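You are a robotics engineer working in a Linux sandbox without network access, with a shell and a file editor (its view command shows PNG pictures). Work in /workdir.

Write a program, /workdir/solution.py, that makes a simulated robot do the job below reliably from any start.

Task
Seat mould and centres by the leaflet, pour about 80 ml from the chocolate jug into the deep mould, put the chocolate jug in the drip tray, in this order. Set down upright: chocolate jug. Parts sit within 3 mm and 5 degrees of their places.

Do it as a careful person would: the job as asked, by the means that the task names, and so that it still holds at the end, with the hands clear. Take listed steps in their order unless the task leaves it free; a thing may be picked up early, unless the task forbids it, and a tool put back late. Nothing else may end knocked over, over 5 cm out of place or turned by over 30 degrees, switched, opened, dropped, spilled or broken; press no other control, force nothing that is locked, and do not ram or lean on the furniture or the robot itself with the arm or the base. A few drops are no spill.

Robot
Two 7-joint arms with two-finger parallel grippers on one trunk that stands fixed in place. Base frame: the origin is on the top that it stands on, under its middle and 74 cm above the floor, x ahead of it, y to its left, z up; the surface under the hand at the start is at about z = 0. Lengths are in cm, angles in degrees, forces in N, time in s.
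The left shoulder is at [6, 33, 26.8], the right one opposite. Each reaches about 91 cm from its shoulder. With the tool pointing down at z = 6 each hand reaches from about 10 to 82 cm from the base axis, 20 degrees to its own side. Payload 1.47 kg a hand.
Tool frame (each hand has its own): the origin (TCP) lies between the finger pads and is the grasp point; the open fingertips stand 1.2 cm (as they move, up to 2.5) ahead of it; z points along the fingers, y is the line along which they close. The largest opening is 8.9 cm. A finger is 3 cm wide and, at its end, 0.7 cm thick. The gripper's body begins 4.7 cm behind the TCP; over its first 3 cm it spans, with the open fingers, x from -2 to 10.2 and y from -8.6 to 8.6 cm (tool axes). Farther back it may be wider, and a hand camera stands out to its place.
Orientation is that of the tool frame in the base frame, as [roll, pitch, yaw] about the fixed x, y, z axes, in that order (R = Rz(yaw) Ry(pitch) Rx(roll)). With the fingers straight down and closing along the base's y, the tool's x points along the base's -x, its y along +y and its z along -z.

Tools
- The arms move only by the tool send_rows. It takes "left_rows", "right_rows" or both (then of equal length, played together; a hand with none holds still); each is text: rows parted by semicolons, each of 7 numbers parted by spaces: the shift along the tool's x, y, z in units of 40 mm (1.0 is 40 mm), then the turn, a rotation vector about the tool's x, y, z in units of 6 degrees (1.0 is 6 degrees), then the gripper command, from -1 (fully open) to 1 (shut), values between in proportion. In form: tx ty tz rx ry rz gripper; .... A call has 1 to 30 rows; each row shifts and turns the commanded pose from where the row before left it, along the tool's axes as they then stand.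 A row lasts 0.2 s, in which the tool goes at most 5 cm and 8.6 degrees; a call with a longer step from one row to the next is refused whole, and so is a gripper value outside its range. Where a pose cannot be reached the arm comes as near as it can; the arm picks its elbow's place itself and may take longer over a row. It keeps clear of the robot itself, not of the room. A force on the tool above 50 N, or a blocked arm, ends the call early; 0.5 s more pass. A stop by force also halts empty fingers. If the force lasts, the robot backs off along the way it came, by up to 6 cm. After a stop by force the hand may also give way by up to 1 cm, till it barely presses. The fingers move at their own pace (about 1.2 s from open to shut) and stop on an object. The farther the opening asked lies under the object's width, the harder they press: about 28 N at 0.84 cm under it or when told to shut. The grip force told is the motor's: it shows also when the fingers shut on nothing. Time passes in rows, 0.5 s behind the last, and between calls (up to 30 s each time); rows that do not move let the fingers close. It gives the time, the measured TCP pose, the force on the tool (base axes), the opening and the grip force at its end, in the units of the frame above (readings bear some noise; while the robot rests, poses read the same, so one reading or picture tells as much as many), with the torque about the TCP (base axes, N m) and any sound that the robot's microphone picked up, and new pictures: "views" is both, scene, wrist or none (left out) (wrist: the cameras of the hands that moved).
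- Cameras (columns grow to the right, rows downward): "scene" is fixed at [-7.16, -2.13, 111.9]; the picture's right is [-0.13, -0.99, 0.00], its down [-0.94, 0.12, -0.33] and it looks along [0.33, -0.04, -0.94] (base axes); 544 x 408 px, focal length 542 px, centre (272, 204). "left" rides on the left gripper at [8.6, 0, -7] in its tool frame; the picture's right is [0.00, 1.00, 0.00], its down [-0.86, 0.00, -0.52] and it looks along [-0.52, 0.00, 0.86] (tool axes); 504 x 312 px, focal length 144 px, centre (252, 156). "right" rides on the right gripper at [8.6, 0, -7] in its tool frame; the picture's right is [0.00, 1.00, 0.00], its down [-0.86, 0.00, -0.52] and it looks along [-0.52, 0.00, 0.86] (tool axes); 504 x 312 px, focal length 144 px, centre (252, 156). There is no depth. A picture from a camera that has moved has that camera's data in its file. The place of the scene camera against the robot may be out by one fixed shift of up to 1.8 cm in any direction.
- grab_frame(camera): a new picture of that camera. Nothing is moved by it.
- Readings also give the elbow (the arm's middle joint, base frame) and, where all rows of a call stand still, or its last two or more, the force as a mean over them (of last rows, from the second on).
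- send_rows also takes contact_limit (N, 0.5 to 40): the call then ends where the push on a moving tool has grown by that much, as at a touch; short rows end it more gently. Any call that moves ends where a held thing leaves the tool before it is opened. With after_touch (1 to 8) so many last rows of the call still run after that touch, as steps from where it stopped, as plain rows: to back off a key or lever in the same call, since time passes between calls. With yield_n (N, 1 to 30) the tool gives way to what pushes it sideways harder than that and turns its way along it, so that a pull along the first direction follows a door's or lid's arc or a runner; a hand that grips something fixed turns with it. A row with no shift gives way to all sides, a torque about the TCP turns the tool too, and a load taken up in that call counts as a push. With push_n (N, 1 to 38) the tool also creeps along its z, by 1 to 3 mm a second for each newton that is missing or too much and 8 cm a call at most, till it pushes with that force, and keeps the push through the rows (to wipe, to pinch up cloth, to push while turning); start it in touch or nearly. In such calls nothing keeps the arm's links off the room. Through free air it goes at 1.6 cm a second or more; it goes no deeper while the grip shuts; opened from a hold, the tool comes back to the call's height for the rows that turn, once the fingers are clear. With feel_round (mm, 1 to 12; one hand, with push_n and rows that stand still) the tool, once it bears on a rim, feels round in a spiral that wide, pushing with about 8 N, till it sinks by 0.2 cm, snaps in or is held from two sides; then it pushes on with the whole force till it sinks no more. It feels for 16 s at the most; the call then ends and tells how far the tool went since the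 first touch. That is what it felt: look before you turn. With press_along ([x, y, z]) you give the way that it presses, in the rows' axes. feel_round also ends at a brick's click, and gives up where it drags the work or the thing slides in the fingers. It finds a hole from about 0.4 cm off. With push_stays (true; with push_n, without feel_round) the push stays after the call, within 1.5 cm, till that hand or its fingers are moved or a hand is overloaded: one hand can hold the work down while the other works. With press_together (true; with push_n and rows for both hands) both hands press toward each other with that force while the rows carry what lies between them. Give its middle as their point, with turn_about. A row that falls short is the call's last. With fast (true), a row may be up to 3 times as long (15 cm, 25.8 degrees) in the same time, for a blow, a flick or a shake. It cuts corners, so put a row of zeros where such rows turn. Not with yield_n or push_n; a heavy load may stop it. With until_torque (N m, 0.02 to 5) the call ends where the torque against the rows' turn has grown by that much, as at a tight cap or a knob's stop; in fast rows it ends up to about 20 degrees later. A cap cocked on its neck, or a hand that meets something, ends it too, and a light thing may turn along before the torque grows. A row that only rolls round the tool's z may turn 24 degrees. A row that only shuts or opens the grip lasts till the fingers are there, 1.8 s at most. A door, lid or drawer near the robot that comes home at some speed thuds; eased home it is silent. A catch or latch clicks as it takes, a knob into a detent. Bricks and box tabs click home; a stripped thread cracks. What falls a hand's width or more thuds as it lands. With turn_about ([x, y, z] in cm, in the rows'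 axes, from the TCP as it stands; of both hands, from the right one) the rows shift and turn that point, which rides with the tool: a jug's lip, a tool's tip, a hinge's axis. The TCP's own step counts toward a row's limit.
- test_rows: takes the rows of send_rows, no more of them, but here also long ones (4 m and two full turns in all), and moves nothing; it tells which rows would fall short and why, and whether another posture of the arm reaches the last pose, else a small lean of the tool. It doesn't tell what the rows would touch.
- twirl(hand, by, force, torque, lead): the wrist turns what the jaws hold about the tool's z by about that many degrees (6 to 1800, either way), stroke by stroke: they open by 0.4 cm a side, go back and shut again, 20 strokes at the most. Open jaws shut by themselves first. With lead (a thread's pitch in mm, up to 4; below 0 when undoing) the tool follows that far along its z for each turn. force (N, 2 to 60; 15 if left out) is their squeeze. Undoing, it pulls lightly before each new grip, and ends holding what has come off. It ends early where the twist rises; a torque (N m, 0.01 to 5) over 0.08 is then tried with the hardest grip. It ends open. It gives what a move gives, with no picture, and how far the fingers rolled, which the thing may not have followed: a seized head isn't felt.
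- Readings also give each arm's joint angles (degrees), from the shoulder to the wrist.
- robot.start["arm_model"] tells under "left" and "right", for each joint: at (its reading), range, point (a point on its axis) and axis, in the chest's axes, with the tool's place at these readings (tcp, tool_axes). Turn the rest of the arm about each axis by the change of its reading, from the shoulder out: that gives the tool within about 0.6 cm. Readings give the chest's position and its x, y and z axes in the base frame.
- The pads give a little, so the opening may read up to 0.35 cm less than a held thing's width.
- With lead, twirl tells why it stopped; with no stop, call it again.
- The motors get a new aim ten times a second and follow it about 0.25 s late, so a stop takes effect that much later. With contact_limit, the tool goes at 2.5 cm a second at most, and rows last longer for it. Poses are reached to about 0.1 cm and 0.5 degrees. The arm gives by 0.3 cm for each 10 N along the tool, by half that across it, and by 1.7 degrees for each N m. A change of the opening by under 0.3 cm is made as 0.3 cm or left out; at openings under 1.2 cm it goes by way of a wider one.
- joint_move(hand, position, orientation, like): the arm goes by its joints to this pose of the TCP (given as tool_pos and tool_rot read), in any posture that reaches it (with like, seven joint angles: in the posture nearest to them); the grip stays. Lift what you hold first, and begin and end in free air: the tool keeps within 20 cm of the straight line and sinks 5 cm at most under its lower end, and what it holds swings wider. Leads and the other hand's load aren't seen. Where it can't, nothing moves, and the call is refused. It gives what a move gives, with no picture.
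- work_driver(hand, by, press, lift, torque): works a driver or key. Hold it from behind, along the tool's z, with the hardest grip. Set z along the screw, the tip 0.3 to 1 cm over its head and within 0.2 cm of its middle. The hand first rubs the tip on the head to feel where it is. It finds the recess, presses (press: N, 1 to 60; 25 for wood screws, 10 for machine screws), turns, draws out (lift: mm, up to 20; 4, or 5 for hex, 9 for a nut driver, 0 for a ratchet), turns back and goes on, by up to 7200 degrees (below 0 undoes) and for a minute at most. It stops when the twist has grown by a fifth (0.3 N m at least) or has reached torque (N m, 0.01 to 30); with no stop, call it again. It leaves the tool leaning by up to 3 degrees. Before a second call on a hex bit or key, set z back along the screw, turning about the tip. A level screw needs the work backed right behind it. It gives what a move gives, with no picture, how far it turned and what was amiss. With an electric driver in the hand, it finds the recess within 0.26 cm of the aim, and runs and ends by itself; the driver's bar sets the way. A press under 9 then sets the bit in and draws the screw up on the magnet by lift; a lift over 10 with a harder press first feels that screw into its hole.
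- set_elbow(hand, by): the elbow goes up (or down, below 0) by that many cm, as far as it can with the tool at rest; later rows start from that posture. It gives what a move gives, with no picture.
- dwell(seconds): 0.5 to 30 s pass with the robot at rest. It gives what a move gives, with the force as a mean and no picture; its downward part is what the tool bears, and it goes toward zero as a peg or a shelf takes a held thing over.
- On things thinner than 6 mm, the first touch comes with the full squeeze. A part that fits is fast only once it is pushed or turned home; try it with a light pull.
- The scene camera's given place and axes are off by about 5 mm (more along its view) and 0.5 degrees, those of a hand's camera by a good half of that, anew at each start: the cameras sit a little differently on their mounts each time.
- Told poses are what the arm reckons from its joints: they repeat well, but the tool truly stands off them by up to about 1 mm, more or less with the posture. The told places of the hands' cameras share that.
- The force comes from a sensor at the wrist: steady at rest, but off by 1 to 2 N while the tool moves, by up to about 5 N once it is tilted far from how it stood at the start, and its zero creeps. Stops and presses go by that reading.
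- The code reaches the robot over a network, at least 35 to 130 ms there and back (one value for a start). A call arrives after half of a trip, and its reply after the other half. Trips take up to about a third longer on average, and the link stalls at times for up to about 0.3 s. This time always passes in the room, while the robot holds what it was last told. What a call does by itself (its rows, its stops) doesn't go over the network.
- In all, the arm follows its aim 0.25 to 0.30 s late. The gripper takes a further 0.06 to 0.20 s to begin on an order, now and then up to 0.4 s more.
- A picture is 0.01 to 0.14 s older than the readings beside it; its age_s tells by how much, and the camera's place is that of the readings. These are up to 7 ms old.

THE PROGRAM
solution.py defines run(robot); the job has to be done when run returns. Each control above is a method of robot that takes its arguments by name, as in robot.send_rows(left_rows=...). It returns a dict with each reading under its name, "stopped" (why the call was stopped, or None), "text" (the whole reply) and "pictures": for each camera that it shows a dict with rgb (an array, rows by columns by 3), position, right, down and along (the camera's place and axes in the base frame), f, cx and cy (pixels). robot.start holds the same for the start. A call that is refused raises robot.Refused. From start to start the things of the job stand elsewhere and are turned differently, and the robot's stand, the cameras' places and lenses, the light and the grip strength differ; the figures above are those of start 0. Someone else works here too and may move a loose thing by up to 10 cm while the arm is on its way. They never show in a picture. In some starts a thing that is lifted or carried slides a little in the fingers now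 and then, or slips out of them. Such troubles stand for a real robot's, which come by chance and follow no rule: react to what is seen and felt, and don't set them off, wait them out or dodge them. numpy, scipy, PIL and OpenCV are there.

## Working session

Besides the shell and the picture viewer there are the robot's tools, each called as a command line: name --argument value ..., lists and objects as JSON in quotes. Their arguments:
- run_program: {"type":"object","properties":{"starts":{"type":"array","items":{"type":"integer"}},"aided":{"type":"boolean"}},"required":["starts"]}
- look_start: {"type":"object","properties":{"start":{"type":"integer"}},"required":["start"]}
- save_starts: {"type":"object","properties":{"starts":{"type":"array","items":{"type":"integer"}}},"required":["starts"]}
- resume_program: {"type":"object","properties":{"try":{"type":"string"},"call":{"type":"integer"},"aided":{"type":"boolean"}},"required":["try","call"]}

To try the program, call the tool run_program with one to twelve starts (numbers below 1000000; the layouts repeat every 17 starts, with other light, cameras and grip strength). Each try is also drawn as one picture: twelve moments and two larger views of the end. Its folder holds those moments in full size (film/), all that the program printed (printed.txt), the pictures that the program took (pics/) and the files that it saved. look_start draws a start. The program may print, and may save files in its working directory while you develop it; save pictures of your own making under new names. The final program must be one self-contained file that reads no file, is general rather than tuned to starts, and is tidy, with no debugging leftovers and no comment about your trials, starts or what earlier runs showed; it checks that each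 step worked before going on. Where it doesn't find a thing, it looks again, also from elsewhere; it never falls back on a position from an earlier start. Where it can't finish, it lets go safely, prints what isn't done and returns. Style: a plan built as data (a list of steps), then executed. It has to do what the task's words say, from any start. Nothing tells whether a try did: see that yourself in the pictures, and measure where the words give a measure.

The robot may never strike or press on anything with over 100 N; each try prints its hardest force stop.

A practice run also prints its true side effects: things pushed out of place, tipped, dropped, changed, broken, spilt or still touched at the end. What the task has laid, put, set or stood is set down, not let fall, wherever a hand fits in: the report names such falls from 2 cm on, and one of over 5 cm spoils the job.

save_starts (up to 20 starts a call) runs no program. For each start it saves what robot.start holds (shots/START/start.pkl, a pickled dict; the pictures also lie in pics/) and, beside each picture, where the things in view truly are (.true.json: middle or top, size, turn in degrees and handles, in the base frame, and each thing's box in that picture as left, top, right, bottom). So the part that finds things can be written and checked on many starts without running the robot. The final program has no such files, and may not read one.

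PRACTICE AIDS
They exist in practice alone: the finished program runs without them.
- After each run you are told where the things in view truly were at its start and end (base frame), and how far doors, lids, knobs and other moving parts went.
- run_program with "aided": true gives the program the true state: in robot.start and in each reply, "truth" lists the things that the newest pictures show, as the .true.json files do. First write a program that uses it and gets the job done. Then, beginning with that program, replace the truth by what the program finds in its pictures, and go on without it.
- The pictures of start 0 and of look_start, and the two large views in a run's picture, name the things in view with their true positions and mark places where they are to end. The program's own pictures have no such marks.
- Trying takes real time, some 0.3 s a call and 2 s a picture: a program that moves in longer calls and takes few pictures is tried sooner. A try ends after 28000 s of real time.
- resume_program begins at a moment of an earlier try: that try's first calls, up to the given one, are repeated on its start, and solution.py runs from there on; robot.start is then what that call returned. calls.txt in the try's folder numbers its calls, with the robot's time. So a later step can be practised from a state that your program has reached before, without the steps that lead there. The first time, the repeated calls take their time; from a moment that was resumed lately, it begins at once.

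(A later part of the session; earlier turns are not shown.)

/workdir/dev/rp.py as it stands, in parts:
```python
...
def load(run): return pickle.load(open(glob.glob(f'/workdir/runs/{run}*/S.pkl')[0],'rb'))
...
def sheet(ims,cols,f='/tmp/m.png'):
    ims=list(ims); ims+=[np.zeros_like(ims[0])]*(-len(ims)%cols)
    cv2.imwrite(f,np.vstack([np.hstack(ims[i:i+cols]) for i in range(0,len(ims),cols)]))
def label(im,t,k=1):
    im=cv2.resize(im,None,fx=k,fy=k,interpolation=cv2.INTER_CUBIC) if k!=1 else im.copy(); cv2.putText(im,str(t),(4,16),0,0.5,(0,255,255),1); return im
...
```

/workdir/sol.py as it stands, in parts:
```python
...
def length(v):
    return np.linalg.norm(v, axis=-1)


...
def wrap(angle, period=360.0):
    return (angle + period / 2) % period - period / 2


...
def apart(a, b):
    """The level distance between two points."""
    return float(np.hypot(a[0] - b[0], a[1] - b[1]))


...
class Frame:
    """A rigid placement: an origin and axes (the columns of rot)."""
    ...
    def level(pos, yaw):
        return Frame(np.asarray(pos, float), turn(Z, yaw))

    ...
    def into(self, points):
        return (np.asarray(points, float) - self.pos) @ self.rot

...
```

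run_program --starts '[5011,5012,5013,5014,5015,5016,5017,5018,5019,5020]' --aided false

```text
start 5011: the program ran to its end; ended at 768 s after 482 calls; force stops 0; side effects: none; picture: runs/050_start5011/film.png
truly, at the start (base frame, cm): steel carrier middle [41.1, 8.4, 0.7], turned -88.0 degrees; deep mould middle [49.1, -21.6, 3.0], turned -68.0 degrees; marshmallow centre middle [28.8, 45.9, 1.8], turned -111.0 degrees; biscuit centre middle [33.7, 44.0, 1.8], turned -111.0 degrees; marzipan centre middle [54.0, 43.9, 1.0], turned -159.0 degrees; biscuit centre middle [31.8, 39.1, 1.8], turned -111.0 degrees; marzipan centre middle [39.8, 36.9, 1.8], turned 86.0 degrees; marshmallow centre middle [26.9, 41.0, 1.8], turned -111.0 degrees; marshmallow centre middle [23.4, 35.3, 1.8], turned 117.0 degrees; marzipan centre middle [46.7, 32.4, 1.0], turned 76.0 degrees; biscuit centre middle [34.6, 35.9, 1.8], turned -74.0 degrees; marzipan centre middle [53.6, 13.4, 1.0], turned 24.0 degrees; biscuit centre middle [27.5, 30.4, 1.8], turned 109.0 degrees; marshmallow centre middle [23.1, 31.4, 1.8], turned -111.0 degrees; chocolate jug middle [17.3, -15.8, 4.3], turned -144.0 degrees; drip tray top [30.1, -36.5, 0.4], turned -79.0 degrees
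truly, at the end (base frame, cm): steel carrier middle [41.1, 8.4, 0.7], turned -88.0 degrees; deep mould middle [41.1, 8.4, 1.5], turned -88.0 degrees; marshmallow centre middle [44.9, 1.7, 1.9], turned -172.0 degrees; biscuit centre middle [44.4, 15.3, 1.9], turned -156.0 degrees; marzipan centre middle [44.7, 10.8, 1.9], turned 156.0 degrees; biscuit centre middle [44.8, 6.3, 1.9], turned -128.0 degrees; marzipan centre middle [40.9, 15.2, 1.9], turned 55.0 degrees; marshmallow centre middle [41.1, 10.8, 1.9], turned -142.0 degrees; marzipan centre middle [41.5, 1.5, 1.9], turned 31.0 degrees; biscuit centre middle [37.4, 10.5, 1.9], turned -120.0 degrees; marzipan centre middle [37.7, 6.0, 1.9], turned 9.0 degrees; biscuit centre middle [37.7, 1.5, 1.9], turned 79.0 degrees; marshmallow centre middle [37.2, 15.1, 1.9], turned -171.0 degrees; chocolate jug middle [29.4, -36.0, 4.7], turned 139.0 degrees; drip tray top [30.1, -36.5, 0.4], turned -79.0 degrees; mould rest middle [49.2, -21.6, 1.0], turned -68.0 degrees
About 84 of 95 ml are poured.
All done.

start 5012: the program ran to its end; ended at 1013 s after 603 calls; force stops 0; side effects: none; picture: runs/050_start5012/film.png
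truly, at the start (base frame, cm): steel carrier middle [26.2, -2.3, 0.7], turned 7.0 degrees; deep mould middle [46.1, -28.0, 3.0], turned -99.0 degrees; marshmallow centre middle [38.5, 44.1, 1.0], turned 86.0 degrees; biscuit centre middle [32.2, 36.5, 1.8], turned 81.0 degrees; marzipan centre middle [52.0, 34.1, 1.0], turned 97.0 degrees; biscuit centre middle [33.9, 31.6, 1.8], turned -22.0 degrees; marzipan centre middle [37.2, 29.3, 1.8], turned -89.0 degrees; marshmallow centre middle [23.4, 37.5, 1.0], turned -116.0 degrees; marshmallow centre middle [22.5, 29.2, 1.8], turned 39.0 degrees; marzipan centre middle [47.8, 29.5, 1.0], turned -137.0 degrees; biscuit centre middle [30.7, 23.6, 1.8], turned 42.0 degrees; marzipan centre middle [30.1, 14.8, 1.8], turned 81.0 degrees; biscuit centre middle [23.6, 20.3, 1.8], turned -95.0 degrees; marshmallow centre middle [15.5, 22.9, 1.0], turned 59.0 degrees; chocolate jug middle [24.9, -23.4, 4.3], turned 47.0 degrees; drip tray top [21.5, -42.2, 0.4], turned -62.0 degrees
truly, at the end (base frame, cm): steel carrier middle [26.2, -2.3, 0.7], turned 7.0 degrees; deep mould middle [26.2, -2.3, 1.5], turned 7.0 degrees; marshmallow centre middle [32.7, 2.1, 1.9], turned 12.0 degrees; biscuit centre middle [19.1, 0.4, 1.9], turned 7.0 degrees; marzipan centre middle [23.7, 1.0, 1.9], turned 38.0 degrees; biscuit centre middle [28.0, 1.5, 1.9], turned -37.0 degrees; marzipan centre middle [33.1, -1.3, 1.9], turned -104.0 degrees; marshmallow centre middle [23.9, -2.6, 1.9], turned 148.0 degrees; marshmallow centre middle [28.6, -2.0, 1.9], turned 22.0 degrees; marzipan centre middle [19.6, -3.2, 1.9], turned 165.0 degrees; biscuit centre middle [24.4, -6.1, 1.9], turned 53.0 degrees; marzipan centre middle [29.0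, -5.6, 1.9], turned 66.0 degrees; biscuit centre middle [33.5, -5.0, 1.9], turned -125.0 degrees; marshmallow centre middle [20.0, -6.7, 1.9], turned -163.0 degrees; chocolate jug middle [22.0, -41.6, 4.7], turned 42.0 degrees; drip tray top [21.5, -42.2, 0.4], turned -62.0 degrees
About 78 of 97 ml are poured.
All done.

start 5013: the program ran to its end; ended at 906 s after 573 calls; force stops 0; side effects: none; picture: runs/050_start5013/film.png
truly, at the start (base frame, cm): steel carrier middle [21.8, -6.8, 0.7], turned -161.0 degrees; deep mould middle [45.1, -33.0, 3.0], turned -90.0 degrees; marshmallow centre middle [45.2, 36.2, 1.0], turned -173.0 degrees; biscuit centre middle [34.8, 43.1, 1.0], turned -174.0 degrees; marzipan centre middle [54.2, 30.4, 1.8], turned 8.0 degrees; biscuit centre middle [48.2, 24.3, 1.8], turned 103.0 degrees; marzipan centre middle [55.3, 22.5, 1.8], turned 150.0 degrees; marshmallow centre middle [16.5, 30.2, 1.0], turned 26.0 degrees; marshmallow centre middle [25.3, 12.3, 1.0], turned -15.0 degrees; marzipan centre middle [54.5, 18.4, 1.8], turned 108.0 degrees; biscuit centre middle [49.6, 20.2, 1.8], turned -147.0 degrees; marzipan centre middle [53.6, 11.1, 1.8], turned 57.0 degrees; biscuit centre middle [33.7, 11.2, 1.0], turned -146.0 degrees; marshmallow centre middle [23.7, 19.1, 1.0], turned -70.0 degrees; chocolate jug middle [31.3, -25.5, 4.3], turned 106.0 degrees; drip tray top [23.2, -42.2, 0.4], turned -103.0 degrees
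truly, at the end (base frame, cm): steel carrier middle [21.8, -6.8, 0.7], turned -161.0 degrees; deep mould middle [21.9, -6.8, 1.5], turned 19.0 degrees; marshmallow centre middle [27.2, -1.1, 1.9], turned 136.0 degrees; biscuit centre middle [14.3, -5.5, 1.9], turned 96.0 degrees; marzipan centre middle [15.5, -8.9, 1.9], turned 90.0 degrees; marshmallow centre middle [16.6, -12.4, 1.9], turned -46.0 degrees; marzipan centre middle [28.4, -4.5, 1.9], turned 61.0 degrees; biscuit centre middle [20.9, -10.8, 1.9], turned 155.0 degrees; biscuit centre middle [29.5, -8.0, 1.9], turned -155.0 degrees; chocolate jug middle [23.1, -41.6, 4.7], turned 103.0 degrees; drip tray top [23.2, -42.2, 0.4], turned -103.0 degrees; mould rest middle [45.1, -33.0, 1.0], turned -90.0 degrees; white board middle [46.9, 21.1, 0.4], turned -93.0 degrees; leaflet middle [66.3, -13.4, 13.3], turned -89.0 degrees
seat a marshmallow centre in row 3, place 1: the marshmallow centre is no longer where it was
seat a marshmallow centre in row 3, place 1: the marshmallow centre is not to be seen where it was
seat a marzipan centre in row 3, place 3: the left arm was stopped: stopped in row 1 (left hand): the held thing left the tool; the commanded pose is now the measured one
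About 77 of 93 ml are poured.
All done.

start 5014: the program ran to its end; ended at 923 s after 576 calls; force stops 0; side effects: none; picture: runs/050_start5014/film.png
truly, at the start (base frame, cm): steel carrier middle [28.1, -4.0, 0.7], turned 4.0 degrees; deep mould middle [41.4, -31.9, 3.0], turned -86.0 degrees; marshmallow centre middle [26.3, 43.4, 1.0], turned -171.0 degrees; biscuit centre middle [30.5, 38.3, 1.8], turned -83.0 degrees; marzipan centre middle [36.8, 44.7, 1.0], turned -168.0 degrees; biscuit centre middle [31.1, 33.1, 1.8], turned -83.0 degrees; marzipan centre middle [44.7, 25.9, 1.0], turned 6.0 degrees; marshmallow centre middle [23.1, 29.4, 1.8], turned -100.0 degrees; marshmallow centre middle [28.5, 24.8, 1.8], turned 109.0 degrees; marzipan centre middle [49.5, 24.8, 1.0], turned -153.0 degrees; biscuit centre middle [31.7, 27.9, 1.8], turned -83.0 degrees; marzipan centre middle [40.5, 8.8, 1.0], turned 99.0 degrees; biscuit centre middle [44.4, 3.1, 1.0], turned -147.0 degrees; marshmallow centre middle [33.4, 10.0, 1.0], turned -96.0 degrees; chocolate jug middle [21.5, -23.4, 4.3], turned 59.0 degrees; drip tray top [23.5, -38.7, 0.4], turned -61.0 degrees
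truly, at the end (base frame, cm): steel carrier middle [28.1, -4.0, 0.7], turned 4.0 degrees; deep mould middle [28.0, -4.0, 1.5], turned 5.0 degrees; marshmallow centre middle [34.5, 0.0, 1.9], turned 18.0 degrees; biscuit centre middle [20.8, -1.0, 1.9], turned -160.0 degrees; marzipan centre middle [25.4, -0.7, 1.9], turned 5.0 degrees; biscuit centre middle [29.9, -0.2, 1.9], turned -98.0 degrees; marzipan centre middle [34.8, -3.5, 1.9], turned -39.0 degrees; marshmallow centre middle [25.8, -4.2, 1.9], turned -114.0 degrees; marshmallow centre middle [30.3, -3.9, 1.9], turned 78.0 degrees; marzipan centre middle [21.1, -4.6, 1.9], turned 147.0 degrees; biscuit centre middle [26.0, -7.8, 1.9], turned -98.0 degrees; marzipan centre middle [30.6, -7.4, 1.9], turned 69.0 degrees; biscuit centre middle [35.1, -7.0, 1.9], turned -147.0 degrees; marshmallow centre middle [21.5, -8.1, 1.9], turned -126.0 degrees; chocolate jug middle [23.6, -38.0, 4.7], turned 75.0 degrees; drip tray top [23.5, -38.7, 0.4], turned -61.0 degrees
seat a biscuit centre in row 1, place 1: the biscuit centre is not to be seen where it was
seat a biscuit centre in row 1, place 3: the biscuit centre is not to be seen where it was
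seat a biscuit centre in row 1, place 3: the biscuit centre is not to be seen where it was
seat a biscuit centre in row 1, place 3: the biscuit centre is not to be seen where it was
seat a biscuit centre in row 1, place 3: the biscuit centre is not to be seen where it was
seat a biscuit centre in row 1, place 3: the biscuit centre is not to be seen where it was
seat a biscuit centre in row 1, place 3: the biscuit centre is not to be seen where it was
seat a biscuit centre in row 1, place 3: the biscuit centre cannot be made out
seat a biscuit centre in row 3, place 2: the biscuit centre is not to be seen where it was
seat a biscuit centre in row 3, place 2: the biscuit centre is not to be seen where it was
pour 80 ml into the mould: the jug has slid in the hand
About 73 of 95 ml are poured.
All done.

start 5015: the program ran to its end; ended at 935 s after 584 calls; force stops 0; side effects: none; picture: runs/050_start5015/film.png
truly, at the start (base frame, cm): steel carrier middle [20.7, -8.2, 0.7], turned 9.0 degrees; deep mould middle [46.6, -37.2, 3.0], turned -82.0 degrees; marshmallow centre middle [24.6, 34.8, 1.0], turned -32.0 degrees; biscuit centre middle [42.3, 38.3, 1.3], turned -122.0 degrees; marzipan centre middle [49.6, 38.5, 1.0], turned 179.0 degrees; biscuit centre middle [43.8, 28.7, 1.8], turned 21.0 degrees; marzipan centre middle [52.6, 26.8, 1.8], turned 75.0 degrees; marshmallow centre middle [35.1, 28.6, 1.0], turned -89.0 degrees; marshmallow centre middle [23.2, 10.4, 1.0], turned -125.0 degrees; marzipan centre middle [49.8, 22.5, 1.8], turned 76.0 degrees; biscuit centre middle [42.9, 23.7, 1.8], turned 46.0 degrees; marzipan centre middle [40.9, 2.8, 1.0], turned 42.0 degrees; biscuit centre middle [50.2, 9.4, 1.0], turned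 78.0 degrees; marshmallow centre middle [18.5, 11.2, 1.0], turned -159.0 degrees; chocolate jug middle [26.2, -27.4, 4.3], turned -128.0 degrees; drip tray top [26.7, -43.1, 0.4], turned -73.0 degrees
truly, at the end (base frame, cm): steel carrier middle [20.7, -8.2, 0.7], turned 9.0 degrees; deep mould middle [20.8, -8.2, 1.5], turned 9.0 degrees; marshmallow centre middle [27.0, -3.5, 1.9], turned -33.0 degrees; biscuit centre middle [13.5, -5.9, 1.9], turned 150.0 degrees; marzipan centre middle [18.0, -5.1, 1.9], turned -11.0 degrees; biscuit centre middle [22.4, -4.3, 1.9], turned -39.0 degrees; marzipan centre middle [14.0, -9.3, 1.9], turned -1.0 degrees; marshmallow centre middle [18.6, -8.6, 1.9], turned 157.0 degrees; marshmallow centre middle [14.6, -12.8, 1.9], turned -169.0 degrees; marzipan centre middle [27.6, -7.1, 1.9], turned 31.0 degrees; biscuit centre middle [19.2, -12.0, 1.9], turned -14.0 degrees; marzipan centre middle [23.7, -11.4, 1.9], turned 12.0 degrees; biscuit centre middle [28.1, -10.7, 1.9], turned 48.0 degrees; marshmallow centre middle [23.0, -7.8, 1.9], turned -175.0 degrees; chocolate jug middle [26.5, -42.4, 4.7], turned 105.0 degrees; drip tray top [26.7, -43.1, 0.4], turned -73.0 degrees
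seat a marshmallow centre in row 3, place 1: the marshmallow centre is no longer where it was
seat a marshmallow centre in row 3, place 1: the marshmallow centre is not to be seen where it was
About 77 of 96 ml are poured.
All done.

start 5016: the program ran to its end; ended at 949 s after 606 calls; force stops 0; side effects: none; picture: runs/050_start5016/film.png
truly, at the start (base frame, cm): steel carrier middle [27.8, -8.6, 0.7], turned 170.0 degrees; deep mould middle [48.8, -34.1, 3.0], turned -89.0 degrees; marshmallow centre middle [22.7, 33.8, 1.8], turned -74.0 degrees; biscuit centre middle [27.7, 35.3, 1.8], turned -74.0 degrees; marzipan centre middle [34.6, 43.0, 1.0], turned 10.0 degrees; biscuit centre middle [32.7, 31.0, 1.8], turned -95.0 degrees; marzipan centre middle [60.2, 20.1, 1.0], turned 32.0 degrees; marshmallow centre middle [24.1, 28.8, 1.8], turned -74.0 degrees; marshmallow centre middle [25.5, 23.8, 1.8], turned -74.0 degrees; marzipan centre middle [36.7, 27.7, 1.8], turned 47.0 degrees; biscuit centre middle [31.2, 21.6, 1.8], turned 42.0 degrees; marzipan centre middle [46.3, -1.0, 1.0], turned -177.0 degrees; biscuit centre middle [42.7, 10.5, 1.0], turned 117.0 degrees; marshmallow centre middle [26.2, 16.0, 1.8], turned 142.0 degrees; chocolate jug middle [35.2, -27.1, 4.3], turned -128.0 degrees; drip tray top [27.4, -47.9, 0.4], turned -114.0 degrees
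truly, at the end (base frame, cm): steel carrier middle [27.8, -8.6, 0.7], turned 170.0 degrees; deep mould middle [27.9, -8.6, 1.5], turned -9.0 degrees; marshmallow centre middle [35.2, -6.2, 1.9], turned -119.0 degrees; biscuit centre middle [21.7, -4.0, 1.9], turned -89.0 degrees; marzipan centre middle [26.2, -4.8, 1.9], turned -48.0 degrees; biscuit centre middle [30.6, -5.4, 1.9], turned -110.0 degrees; marzipan centre middle [21.1, -7.4, 1.9], turned -149.0 degrees; marshmallow centre middle [25.6, -8.2, 1.9], turned -89.0 degrees; marshmallow centre middle [30.1, -9.0, 1.9], turned -103.0 degrees; marzipan centre middle [34.5, -9.6, 1.9], turned 18.0 degrees; biscuit centre middle [25.0, -11.8, 1.9], turned 27.0 degrees; marzipan centre middle [29.5, -12.4, 1.9], turned -176.0 degrees; biscuit centre middle [34.1, -13.4, 1.9], turned 87.0 degrees; marshmallow centre middle [20.5, -11.0, 1.9], turned 127.0 degrees; chocolate jug middle [27.3, -48.8, 4.7], turned -106.0 degrees; drip tray top [27.5, -47.9, 0.4], turned -114.0 degrees
pour 80 ml into the mould: the jug has slid in the hand
pour 80 ml into the mould: the jug has slid in the hand
About 76 of 96 ml are poured.
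About 76 of 96 ml are poured.
All done.

start 5017: the program ran to its end; ended at 1333 s after 879 calls; force stops 0; side effects: none; picture: runs/050_start5017/film.png
truly, at the start (base frame, cm): steel carrier middle [27.9, 4.9, 0.7], turned 144.0 degrees; deep mould middle [50.8, -27.2, 3.0], turned -107.0 degrees; marshmallow centre middle [29.1, 44.5, 1.0], turned 80.0 degrees; biscuit centre middle [40.3, 42.3, 1.8], turned -88.0 degrees; marzipan centre middle [48.3, 45.6, 1.8], turned 91.0 degrees; biscuit centre middle [40.5, 37.1, 1.8], turned -88.0 degrees; marzipan centre middle [54.3, 42.8, 1.0], turned 17.0 degrees; marshmallow centre middle [29.6, 35.8, 1.0], turned 91.0 degrees; marshmallow centre middle [34.6, 30.2, 1.8], turned 37.0 degrees; marzipan centre middle [51.7, 30.6, 1.0], turned -95.0 degrees; biscuit centre middle [40.7, 31.9, 1.8], turned -88.0 degrees; marzipan centre middle [50.8, 9.7, 1.0], turned -22.0 degrees; biscuit centre middle [43.1, 24.6, 1.8], turned 170.0 degrees; marshmallow centre middle [35.2, 24.2, 1.8], turned -171.0 degrees; chocolate jug middle [21.4, -17.0, 4.3], turned 179.0 degrees; drip tray top [29.9, -35.8, 0.4], turned -54.0 degrees
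truly, at the end (base frame, cm): steel carrier middle [27.9, 4.9, 0.7], turned 144.0 degrees; deep mould middle [28.0, 4.8, 1.5], turned -36.0 degrees; marshmallow centre middle [35.6, 3.7, 1.9], turned -42.0 degrees; biscuit centre middle [24.5, 11.7, 1.9], turned -163.0 degrees; marzipan centre middle [22.3, 8.7, 1.9], turned 16.0 degrees; biscuit centre middle [31.8, 6.3, 1.9], turned -148.0 degrees; marzipan centre middle [28.2, 8.9, 1.9], turned -42.0 degrees; marshmallow centre middle [26.1, 6.0, 1.9], turned -2.0 degrees; marshmallow centre middle [29.8, 3.4, 1.9], turned 41.0 degrees; marzipan centre middle [33.4, 0.8, 1.9], turned -165.0 degrees; biscuit centre middle [24.0, 3.1, 1.9], turned -149.0 degrees; marzipan centre middle [27.7, 0.5, 1.9], turned -50.0 degrees; biscuit centre middle [31.4, -2.2, 1.9], turned 124.0 degrees; marshmallow centre middle [20.3, 5.7, 1.9], turned 173.0 degrees; chocolate jug middle [30.4, -35.1, 4.7], turned 49.0 degrees; drip tray top [29.9, -35.8, 0.4], turned -54.0 degrees
seat a marshmallow centre in row 1, place 4: the marshmallow is not in the right hand
seat a marshmallow centre in row 2, place 2: the marshmallow centre does not come to stand in its place
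About 84 of 97 ml are poured.
All done.

start 5018: the program ran to its end; ended at 1124 s after 654 calls; force stops 0; side effects: none; picture: runs/050_start5018/film.png
truly, at the start (base frame, cm): steel carrier middle [29.5, -1.2, 0.7], turned 95.0 degrees; deep mould middle [42.9, -31.8, 3.0], turned -84.0 degrees; marshmallow centre middle [22.4, 43.6, 1.0], turned -81.0 degrees; biscuit centre middle [29.3, 48.5, 1.0], turned -31.0 degrees; marzipan centre middle [58.1, 39.6, 1.0], turned 114.0 degrees; biscuit centre middle [26.7, 33.9, 1.8], turned 52.0 degrees; marzipan centre middle [36.0, 27.3, 1.8], turned -127.0 degrees; marshmallow centre middle [19.2, 30.2, 1.0], turned 86.0 degrees; marshmallow centre middle [18.2, 24.3, 1.0], turned 85.0 degrees; marzipan centre middle [36.3, 23.2, 1.8], turned -49.0 degrees; biscuit centre middle [31.1, 22.9, 1.8], turned 176.0 degrees; marzipan centre middle [42.3, 23.9, 1.0], turned -27.0 degrees; biscuit centre middle [28.0, 16.4, 1.8], turned 167.0 degrees; marshmallow centre middle [18.5, 19.2, 1.0], turned 85.0 degrees; chocolate jug middle [22.5, -25.3, 4.3], turned 140.0 degrees; drip tray top [28.4, -43.8, 0.4], turned -91.0 degrees
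truly, at the end (base frame, cm): steel carrier middle [29.5, -1.2, 0.7], turned 95.0 degrees; deep mould middle [29.6, -1.3, 1.5], turned -85.0 degrees; marshmallow centre middle [33.8, -7.7, 1.9], turned -149.0 degrees; biscuit centre middle [32.6, 5.7, 1.9], turned -102.0 degrees; marzipan centre middle [33.0, 1.3, 1.9], turned 56.0 degrees; biscuit centre middle [33.3, -3.2, 1.9], turned 22.0 degrees; marzipan centre middle [29.1, 5.7, 1.9], turned -128.0 degrees; marshmallow centre middle [29.4, 1.2, 1.9], turned 95.0 degrees; marshmallow centre middle [29.9, -3.6, 1.9], turned -129.0 degrees; marzipan centre middle [26.3, -3.8, 1.9], turned -64.0 degrees; biscuit centre middle [25.7, 0.8, 1.9], turned 172.0 degrees; marzipan centre middle [30.4, -8.0, 1.9], turned -71.0 degrees; biscuit centre middle [26.6, -8.5, 1.9], turned 153.0 degrees; marshmallow centre middle [25.5, 5.3, 1.9], turned -31.0 degrees; chocolate jug middle [28.2, -43.0, 4.7], turned 106.0 degrees; drip tray top [28.4, -43.8, 0.4], turned -91.0 degrees
seat a marshmallow centre in row 2, place 2: a finger met something by the marshmallow centre
seat a biscuit centre in row 1, place 3: the biscuit centre is no longer where it was
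seat a biscuit centre in row 1, place 3: the biscuit centre is not to be seen where it was
About 83 of 97 ml are poured.
All done.

start 5019: the program ran to its end; ended at 847 s after 558 calls; force stops 0; side effects: none; picture: runs/050_start5019/film.png
truly, at the start (base frame, cm): steel carrier middle [41.8, 2.7, 0.7], turned -107.0 degrees; deep mould middle [45.9, -30.5, 3.0], turned -94.0 degrees; marshmallow centre middle [28.9, 44.8, 1.0], turned 87.0 degrees; biscuit centre middle [44.5, 46.0, 1.8], turned -103.0 degrees; marzipan centre middle [52.4, 43.7, 1.8], turned -108.0 degrees; biscuit centre middle [43.7, 39.4, 1.8], turned -38.0 degrees; marzipan centre middle [48.4, 39.8, 1.8], turned -103.0 degrees; marshmallow centre middle [21.4, 30.6, 1.0], turned 128.0 degrees; marshmallow centre middle [31.2, 37.4, 1.0], turned -96.0 degrees; marzipan centre middle [45.7, 34.0, 1.8], turned -31.0 degrees; biscuit centre middle [42.2, 35.9, 1.8], turned -103.0 degrees; marzipan centre middle [46.0, 29.6, 1.8], turned -103.0 degrees; biscuit centre middle [41.0, 30.8, 1.8], turned -103.0 degrees; marshmallow centre middle [25.5, 7.8, 1.0], turned -126.0 degrees; chocolate jug middle [22.1, -20.4, 4.3], turned 140.0 degrees; drip tray top [28.4, -36.9, 0.4], turned -82.0 degrees
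truly, at the end (base frame, cm): steel carrier middle [41.8, 2.7, 0.7], turned -107.0 degrees; deep mould middle [41.9, 2.8, 1.5], turned -107.0 degrees; marshmallow centre middle [43.3, -4.8, 1.9], turned 10.0 degrees; biscuit centre middle [47.4, 8.4, 1.9], turned -163.0 degrees; marzipan centre middle [46.0, 4.0, 1.9], turned -152.0 degrees; biscuit centre middle [44.7, -0.5, 1.9], turned -91.0 degrees; marzipan centre middle [44.0, 9.4, 1.9], turned -148.0 degrees; marzipan centre middle [39.9, -3.8, 1.9], turned -76.0 degrees; biscuit centre middle [39.1, 6.1, 1.9], turned -177.0 degrees; marzipan centre middle [37.8, 1.6, 1.9], turned -148.0 degrees; biscuit centre middle [36.4, -2.7, 1.9], turned -148.0 degrees; marshmallow centre middle [40.6, 10.5, 1.9], turned -142.0 degrees; chocolate jug middle [27.8, -36.4, 4.7], turned 137.0 degrees; drip tray top [28.4, -37.0, 0.4], turned -82.0 degrees; mould rest middle [45.9, -30.5, 1.0], turned -94.0 degrees; white board middle [42.8, 38.4, 0.4], turned -103.0 degrees
seat a biscuit centre in row 3, place 4: the biscuit centre is not where it should be between the fingers
seat a biscuit centre in row 3, place 4: the biscuit is not in the left hand
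About 77 of 94 ml are poured.
All done.

start 5020: the program ran to its end; ended at 744 s after 451 calls; force stops 0; side effects: none; picture: runs/050_start5020/film.png
truly, at the start (base frame, cm): steel carrier middle [48.0, -14.9, 0.7], turned -15.0 degrees; deep mould middle [71.7, 12.5, 3.0], turned -1.0 degrees; marshmallow centre middle [11.2, 12.2, 1.0], turned -32.0 degrees; biscuit centre middle [19.0, 12.5, 1.0], turned -99.0 degrees; marzipan centre middle [1.0, 9.1, 1.0], turned 63.0 degrees; biscuit centre middle [16.9, -2.0, 1.8], turned -2.0 degrees; marzipan centre middle [19.6, 3.6, 1.8], turned 24.0 degrees; marshmallow centre middle [16.7, -7.2, 1.8], turned -2.0 degrees; marshmallow centre middle [23.3, -9.6, 1.8], turned -55.0 degrees; marzipan centre middle [31.8, 9.6, 1.0], turned -4.0 degrees; biscuit centre middle [22.1, -2.1, 1.8], turned -2.0 degrees; marzipan centre middle [26.1, 4.6, 1.8], turned 164.0 degrees; biscuit centre middle [26.6, -4.6, 1.8], turned -106.0 degrees; marshmallow centre middle [28.1, -10.7, 1.8], turned 136.0 degrees; chocolate jug middle [67.4, -2.4, 4.3], turned -94.0 degrees; drip tray top [87.8, -7.9, 0.4], turned 17.0 degrees
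truly, at the end (base frame, cm): steel carrier middle [48.0, -14.9, 0.7], turned -15.0 degrees; deep mould middle [48.1, -14.8, 1.5], turned -15.0 degrees; marshmallow centre middle [40.4, -16.5, 1.9], turned -91.0 degrees; biscuit centre middle [53.8, -20.0, 1.9], turned -157.0 degrees; marzipan centre middle [49.4, -18.8, 1.9], turned 33.0 degrees; biscuit centre middle [44.9, -17.6, 1.9], turned 13.0 degrees; marzipan centre middle [54.8, -16.4, 1.9], turned -22.0 degrees; marshmallow centre middle [50.2, -15.4, 1.9], turned 27.0 degrees; marshmallow centre middle [45.9, -14.2, 1.9], turned -39.0 degrees; marzipan centre middle [46.7, -10.7, 1.9], turned -33.0 degrees; biscuit centre middle [51.1, -11.9, 1.9], turned 13.0 degrees; marzipan centre middle [41.4, -13.1, 1.9], turned 164.0 degrees; biscuit centre middle [42.3, -9.6, 1.9], turned -91.0 degrees; marshmallow centre middle [55.6, -13.0, 1.9], turned 152.0 degrees; chocolate jug middle [86.8, -8.1, 4.7], turned -163.0 degrees; drip tray top [87.8, -7.9, 0.4], turned 17.0 degrees
About 74 of 97 ml are poured.
All done.
```

View /workdir/runs/050_start5013/film.png

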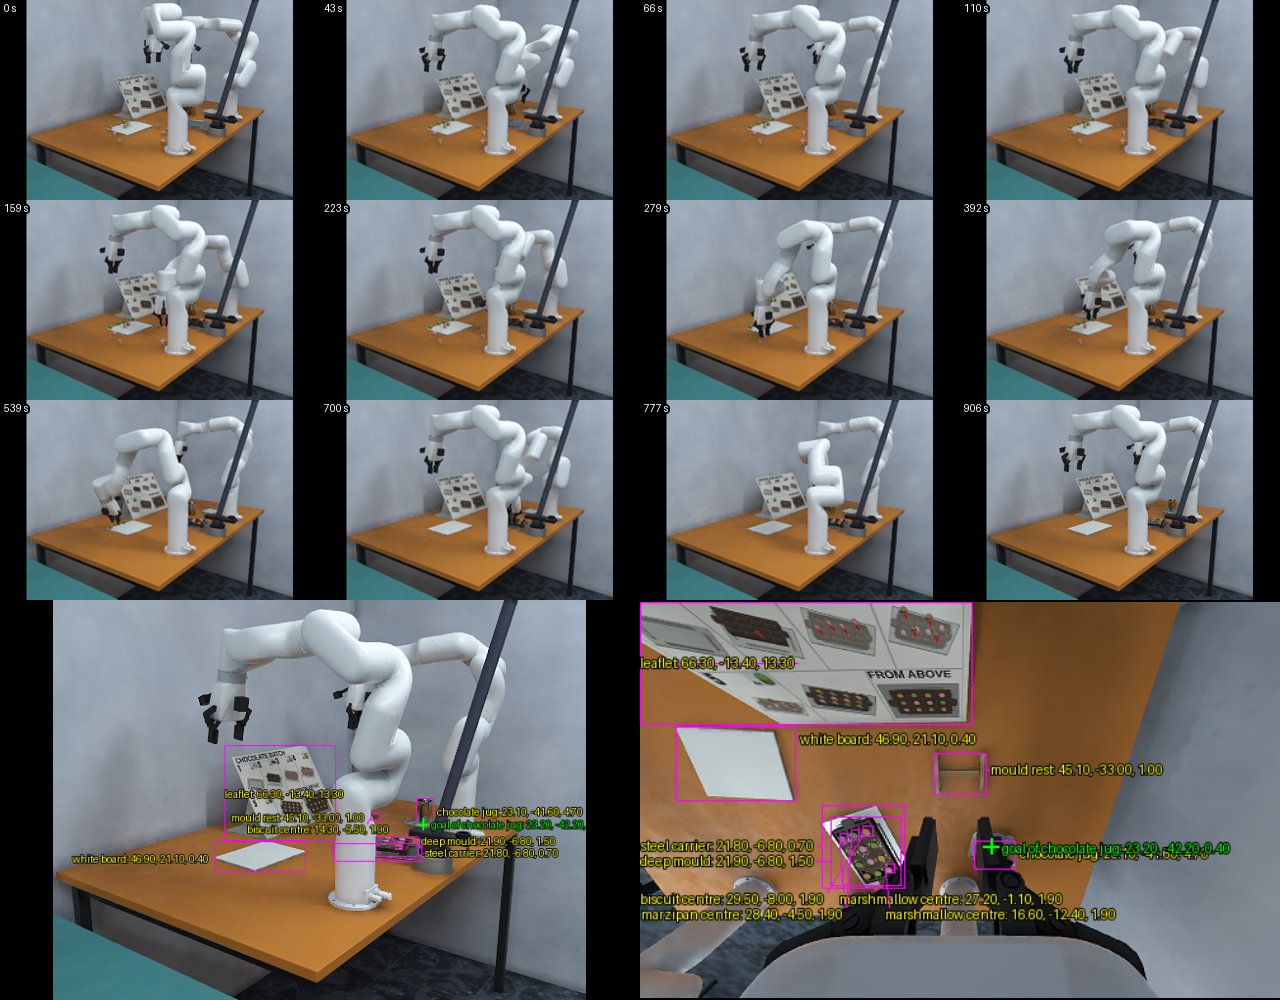

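```bash
cd /workdir; ls runs/050_start5013 runs/050_start5013/film; ls runs/050_start5013/pics | tail -8
```

```text
runs/050_start5013:
calls.txt
film
film.png
pics
printed.txt
solution.py

runs/050_start5013/film:
00_0s.png
01_43s.png
02_66s.png
03_110s.png
04_159s.png
05_223s.png
06_279s.png
07_392s.png
08_539s.png
09_700s.png
10_777s.png
11_906s.png
617_left.json
617_left.png
619_left.json
619_left.png
621_left.json
621_left.png
623_left.json
623_left.png
```

```bash
cd /workdir && cat runs/050_start5013/pics/623_left.json; echo; tail -5 runs/050_start5013/calls.txt | cut -c1-200; cat > dev/endview.py <<'E'
"""rectified top views of the mould and of the jug at the end of unaided runs: endview.py RUN start:x,y,yaw,jx,jy ..."""
import json,glob,sys
from rp import *
def pics(run):
    out=[]
    for f in sorted(glob.glob(f'/workdir/runs/{run}/pics/*.json'),key=lambda f:int(os.path.basename(f).split('_')[0])):
        if 'true' in f or 'scene' in f: continue
        out.append((f,json.load(open(f))))
    return out
def proj(c,P):
    d=P-np.array(c['position']); z=d@np.array(c['along'])
    return np.stack([c['cx']+c['f']*(d@np.array(c['right']))/z,c['cy']+c['f']*(d@np.array(c['down']))/z],-1),z
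def ortho(f,c,F,z,w=13,h=9,k=16):
    x,y=np.meshgrid(np.arange(-w,w,1/k),np.arange(h,-h,-1/k)); uv,_=proj(c,F.out(np.stack([x,y,0*x+z],-1)))
    return cv2.remap(cv2.imread(f[:-4]+'png'),uv[...,0].astype('f4'),uv[...,1].astype('f4'),cv2.INTER_CUBIC)
if __name__=='__main__':
    ims=[]
    for a in sys.argv[2:]:
        s,v=a.split(':'); x,y,yaw=map(float,v.split(',')[:3]); F=Frame.level([x,y,0],yaw); best=None
        P=pics(f'{sys.argv[1]}_start{s}')
        for i,(f,c) in enumerate(P[-28:]):
            uv,z=proj(c,F.out([[-10,-6,2],[10,-6,2],[10,6,2],[-10,6,2]]))
            if (z>3).all() and (uv[:,0]>0).all() and (uv[:,0]<504).all() and (uv[:,1]>0).all() and (uv[:,1]<235).all():
                area=cv2.contourArea(uv.astype('f4'))
                if best is None or area>best[0]: best=(area,f,c)
        ims.append(label(cv2.convertScaleAbs(ortho(best[1],best[2],F,2.5),alpha=1.6),f'{s} {os.path.basename(best[1])} of {os.path.basename(P[-1][0])}') if best else np.zeros((288,416,3),'u1'))
    sheet(ims,3)
E
./py dev/endview.py 050 5011:41.1,8.4,-88 5012:26.2,-2.3,7 5013:21.9,-6.8,19 5014:28,-4,5 5015:20.8,-8.2,9 5016:27.9,-8.6,-9 5017:28,4.8,-36 5018:29.6,-1.3,-85 5019:41.9,2.8,-107 5020:48.1,-14.8,-15
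```

```text
{"position": [23.54, -43.18, 23.82], "right": [-0.9921, 0.1253, -0.0034], "down": [0.1155, 0.9247, 0.3626], "along": [0.0486, 0.3593, -0.9319], "f": 143.5, "cx": 252.0, "cy": 156.0, "age_s": 0.016}
569 898.2 s joint_move
570 898.3 s grab_frame
571 901.6 s send_rows
572 904.4 s joint_move
573 906.0 s joint_move
```

View /tmp/m.png

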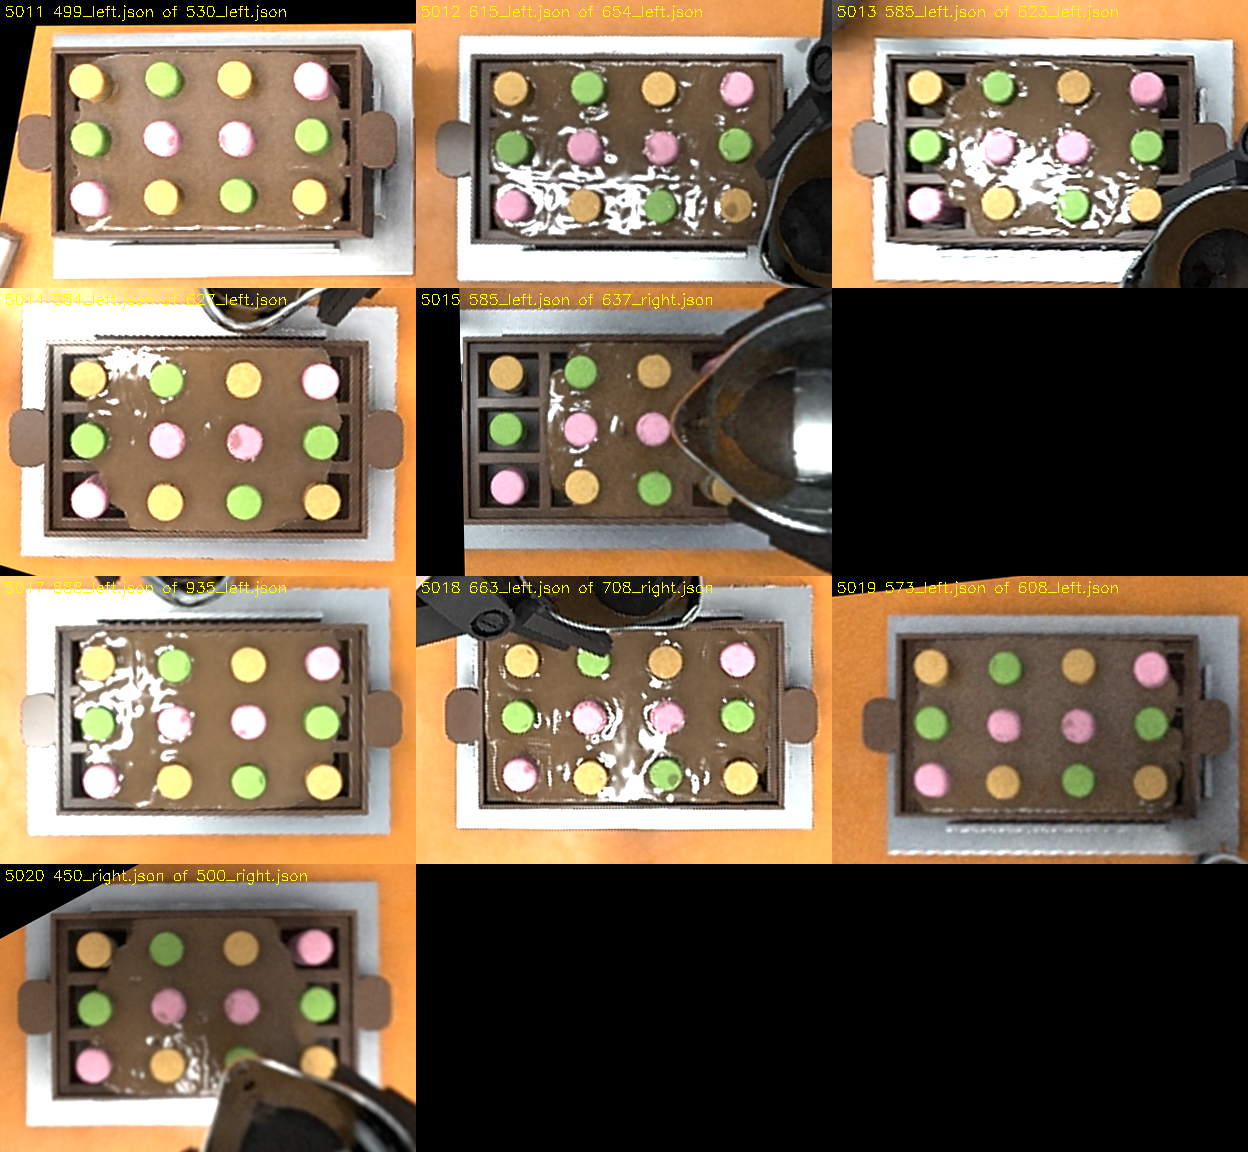

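```bash
cd /workdir && cat > dev/seat.py <<'E'
"""seat errors from pasted end truth: lines 'start cx cy cyaw mx my myaw  x y x y ...'"""
import sys
from rp import *
for l in sys.stdin:
    v=np.array(l.split(),float)
    if not len(v): continue
    C=Frame.level([v[1],v[2],0],v[3]); M=Frame.level([v[4],v[5],0],v[6]); P=np.c_[v[7:].reshape(-1,2),np.zeros(len(v[7:])//2)]
    G=np.array([[x,y,0] for x in(-6.9,-2.3,2.3,6.9) for y in(-3.6,0,3.6)])
    e=lambda F:length(F.into(P)[:,None]-G).min(1)
    print(int(v[0]),f'mould off {apart(C.pos,M.pos):.2f} {wrap(v[3]-v[6],180):.0f}deg; n{len(P)} centres vs mould max {e(M).max():.2f} mean {e(M).mean():.2f}; vs carrier max {e(C).max():.2f}')
E
./py dev/seat.py <<'E'
5011 41.1 8.4 -88 41.1 8.4 -88 44.9 1.7 44.4 15.3 44.7 10.8 44.8 6.3 40.9 15.2 41.1 10.8 41.5 1.5 37.4 10.5 37.7 6.0 37.7 1.5 37.2 15.1
5012 26.2 -2.3 7 26.2 -2.3 7 32.7 2.1 19.1 .4 23.7 1 28 1.5 33.1 -1.3 23.9 -2.6 28.6 -2 19.6 -3.2 24.4 -6.1 29 -5.6 33.5 -5 20 -6.7
5013 21.8 -6.8 -161 21.9 -6.8 19 27.2 -1.1 14.3 -5.5 15.5 -8.9 16.6 -12.4 28.4 -4.5 20.9 -10.8 29.5 -8
5014 28.1 -4 4 28 -4 5 34.5 0 20.8 -1 25.4 -.7 29.9 -.2 34.8 -3.5 25.8 -4.2 30.3 -3.9 21.1 -4.6 26 -7.8 30.6 -7.4 35.1 -7 21.5 -8.1
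5015 20.7 -8.2 9 20.8 -8.2 9 27 -3.5 13.5 -5.9 18 -5.1 22.4 -4.3 14 -9.3 18.6 -8.6 14.6 -12.8 27.6 -7.1 19.2 -12 23.7 -11.4 28.1 -10.7 23 -7.8
5016 27.8 -8.6 170 27.9 -8.6 -9 35.2 -6.2 21.7 -4 26.2 -4.8 30.6 -5.4 21.1 -7.4 25.6 -8.2 30.1 -9 34.5 -9.6 25 -11.8 29.5 -12.4 34.1 -13.4 20.5 -11
5017 27.9 4.9 144 28 4.8 -36 35.6 3.7 24.5 11.7 22.3 8.7 31.8 6.3 28.2 8.9 26.1 6 29.8 3.4 33.4 .8 24 3.1 27.7 .5 31.4 -2.2 20.3 5.7
5018 29.5 -1.2 95 29.6 -1.3 -85 33.8 -7.7 32.6 5.7 33 1.3 33.3 -3.2 29.1 5.7 29.4 1.2 29.9 -3.6 26.3 -3.8 25.7 .8 30.4 -8 26.6 -8.5 25.5 5.3
5019 41.8 2.7 -107 41.9 2.8 -107 43.3 -4.8 47.4 8.4 46 4 44.7 -.5 44 9.4 39.9 -3.8 39.1 6.1 37.8 1.6 36.4 -2.7 40.6 10.5
5020 48 -14.9 -15 48.1 -14.8 -15 40.4 -16.5 53.8 -20 49.4 -18.8 44.9 -17.6 54.8 -16.4 50.2 -15.4 45.9 -14.2 46.7 -10.7 51.1 -11.9 41.4 -13.1 42.3 -9.6 55.6 -13
E
./py - <<'E'
from endview import *
P=pics('050_start5016'); F=Frame.level([27.9,-8.6,0],-9); ims=[]
for f,c in P[-70:]:
    uv,z=proj(c,F.out([[-10,-6,2],[10,-6,2],[10,6,2],[-10,6,2]]))
    if (z>3).all() and (uv[:,0]>0).all() and (uv[:,0]<504).all() and (uv[:,1]>-20).all() and (uv[:,1]<280).all(): ims.append(label(cv2.convertScaleAbs(ortho(f,c,F,2.5),alpha=1.6),os.path.basename(f)))
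print(len(ims),P[-1][0]); sheet(ims[-9:],3)
E
```

```text
5011 mould off 0.00 0deg; n11 centres vs mould max 0.16 mean 0.11; vs carrier max 0.16
5012 mould off 0.00 0deg; n12 centres vs mould max 0.26 mean 0.13; vs carrier max 0.26
5013 mould off 0.10 0deg; n7 centres vs mould max 0.19 mean 0.12; vs carrier max 0.27
5014 mould off 0.10 -1deg; n12 centres vs mould max 0.20 mean 0.08; vs carrier max 0.25
5015 mould off 0.10 0deg; n12 centres vs mould max 0.19 mean 0.09; vs carrier max 0.25
5016 mould off 0.10 -1deg; n12 centres vs mould max 0.23 mean 0.12; vs carrier max 0.22
5017 mould off 0.14 0deg; n12 centres vs mould max 0.24 mean 0.14; vs carrier max 0.36
5018 mould off 0.14 0deg; n12 centres vs mould max 0.26 mean 0.14; vs carrier max 0.31
5019 mould off 0.14 0deg; n10 centres vs mould max 0.13 mean 0.06; vs carrier max 0.27
5020 mould off 0.14 0deg; n12 centres vs mould max 0.19 mean 0.11; vs carrier max 0.32
14 /workdir/runs/050_start5016/pics/657_right.json
```

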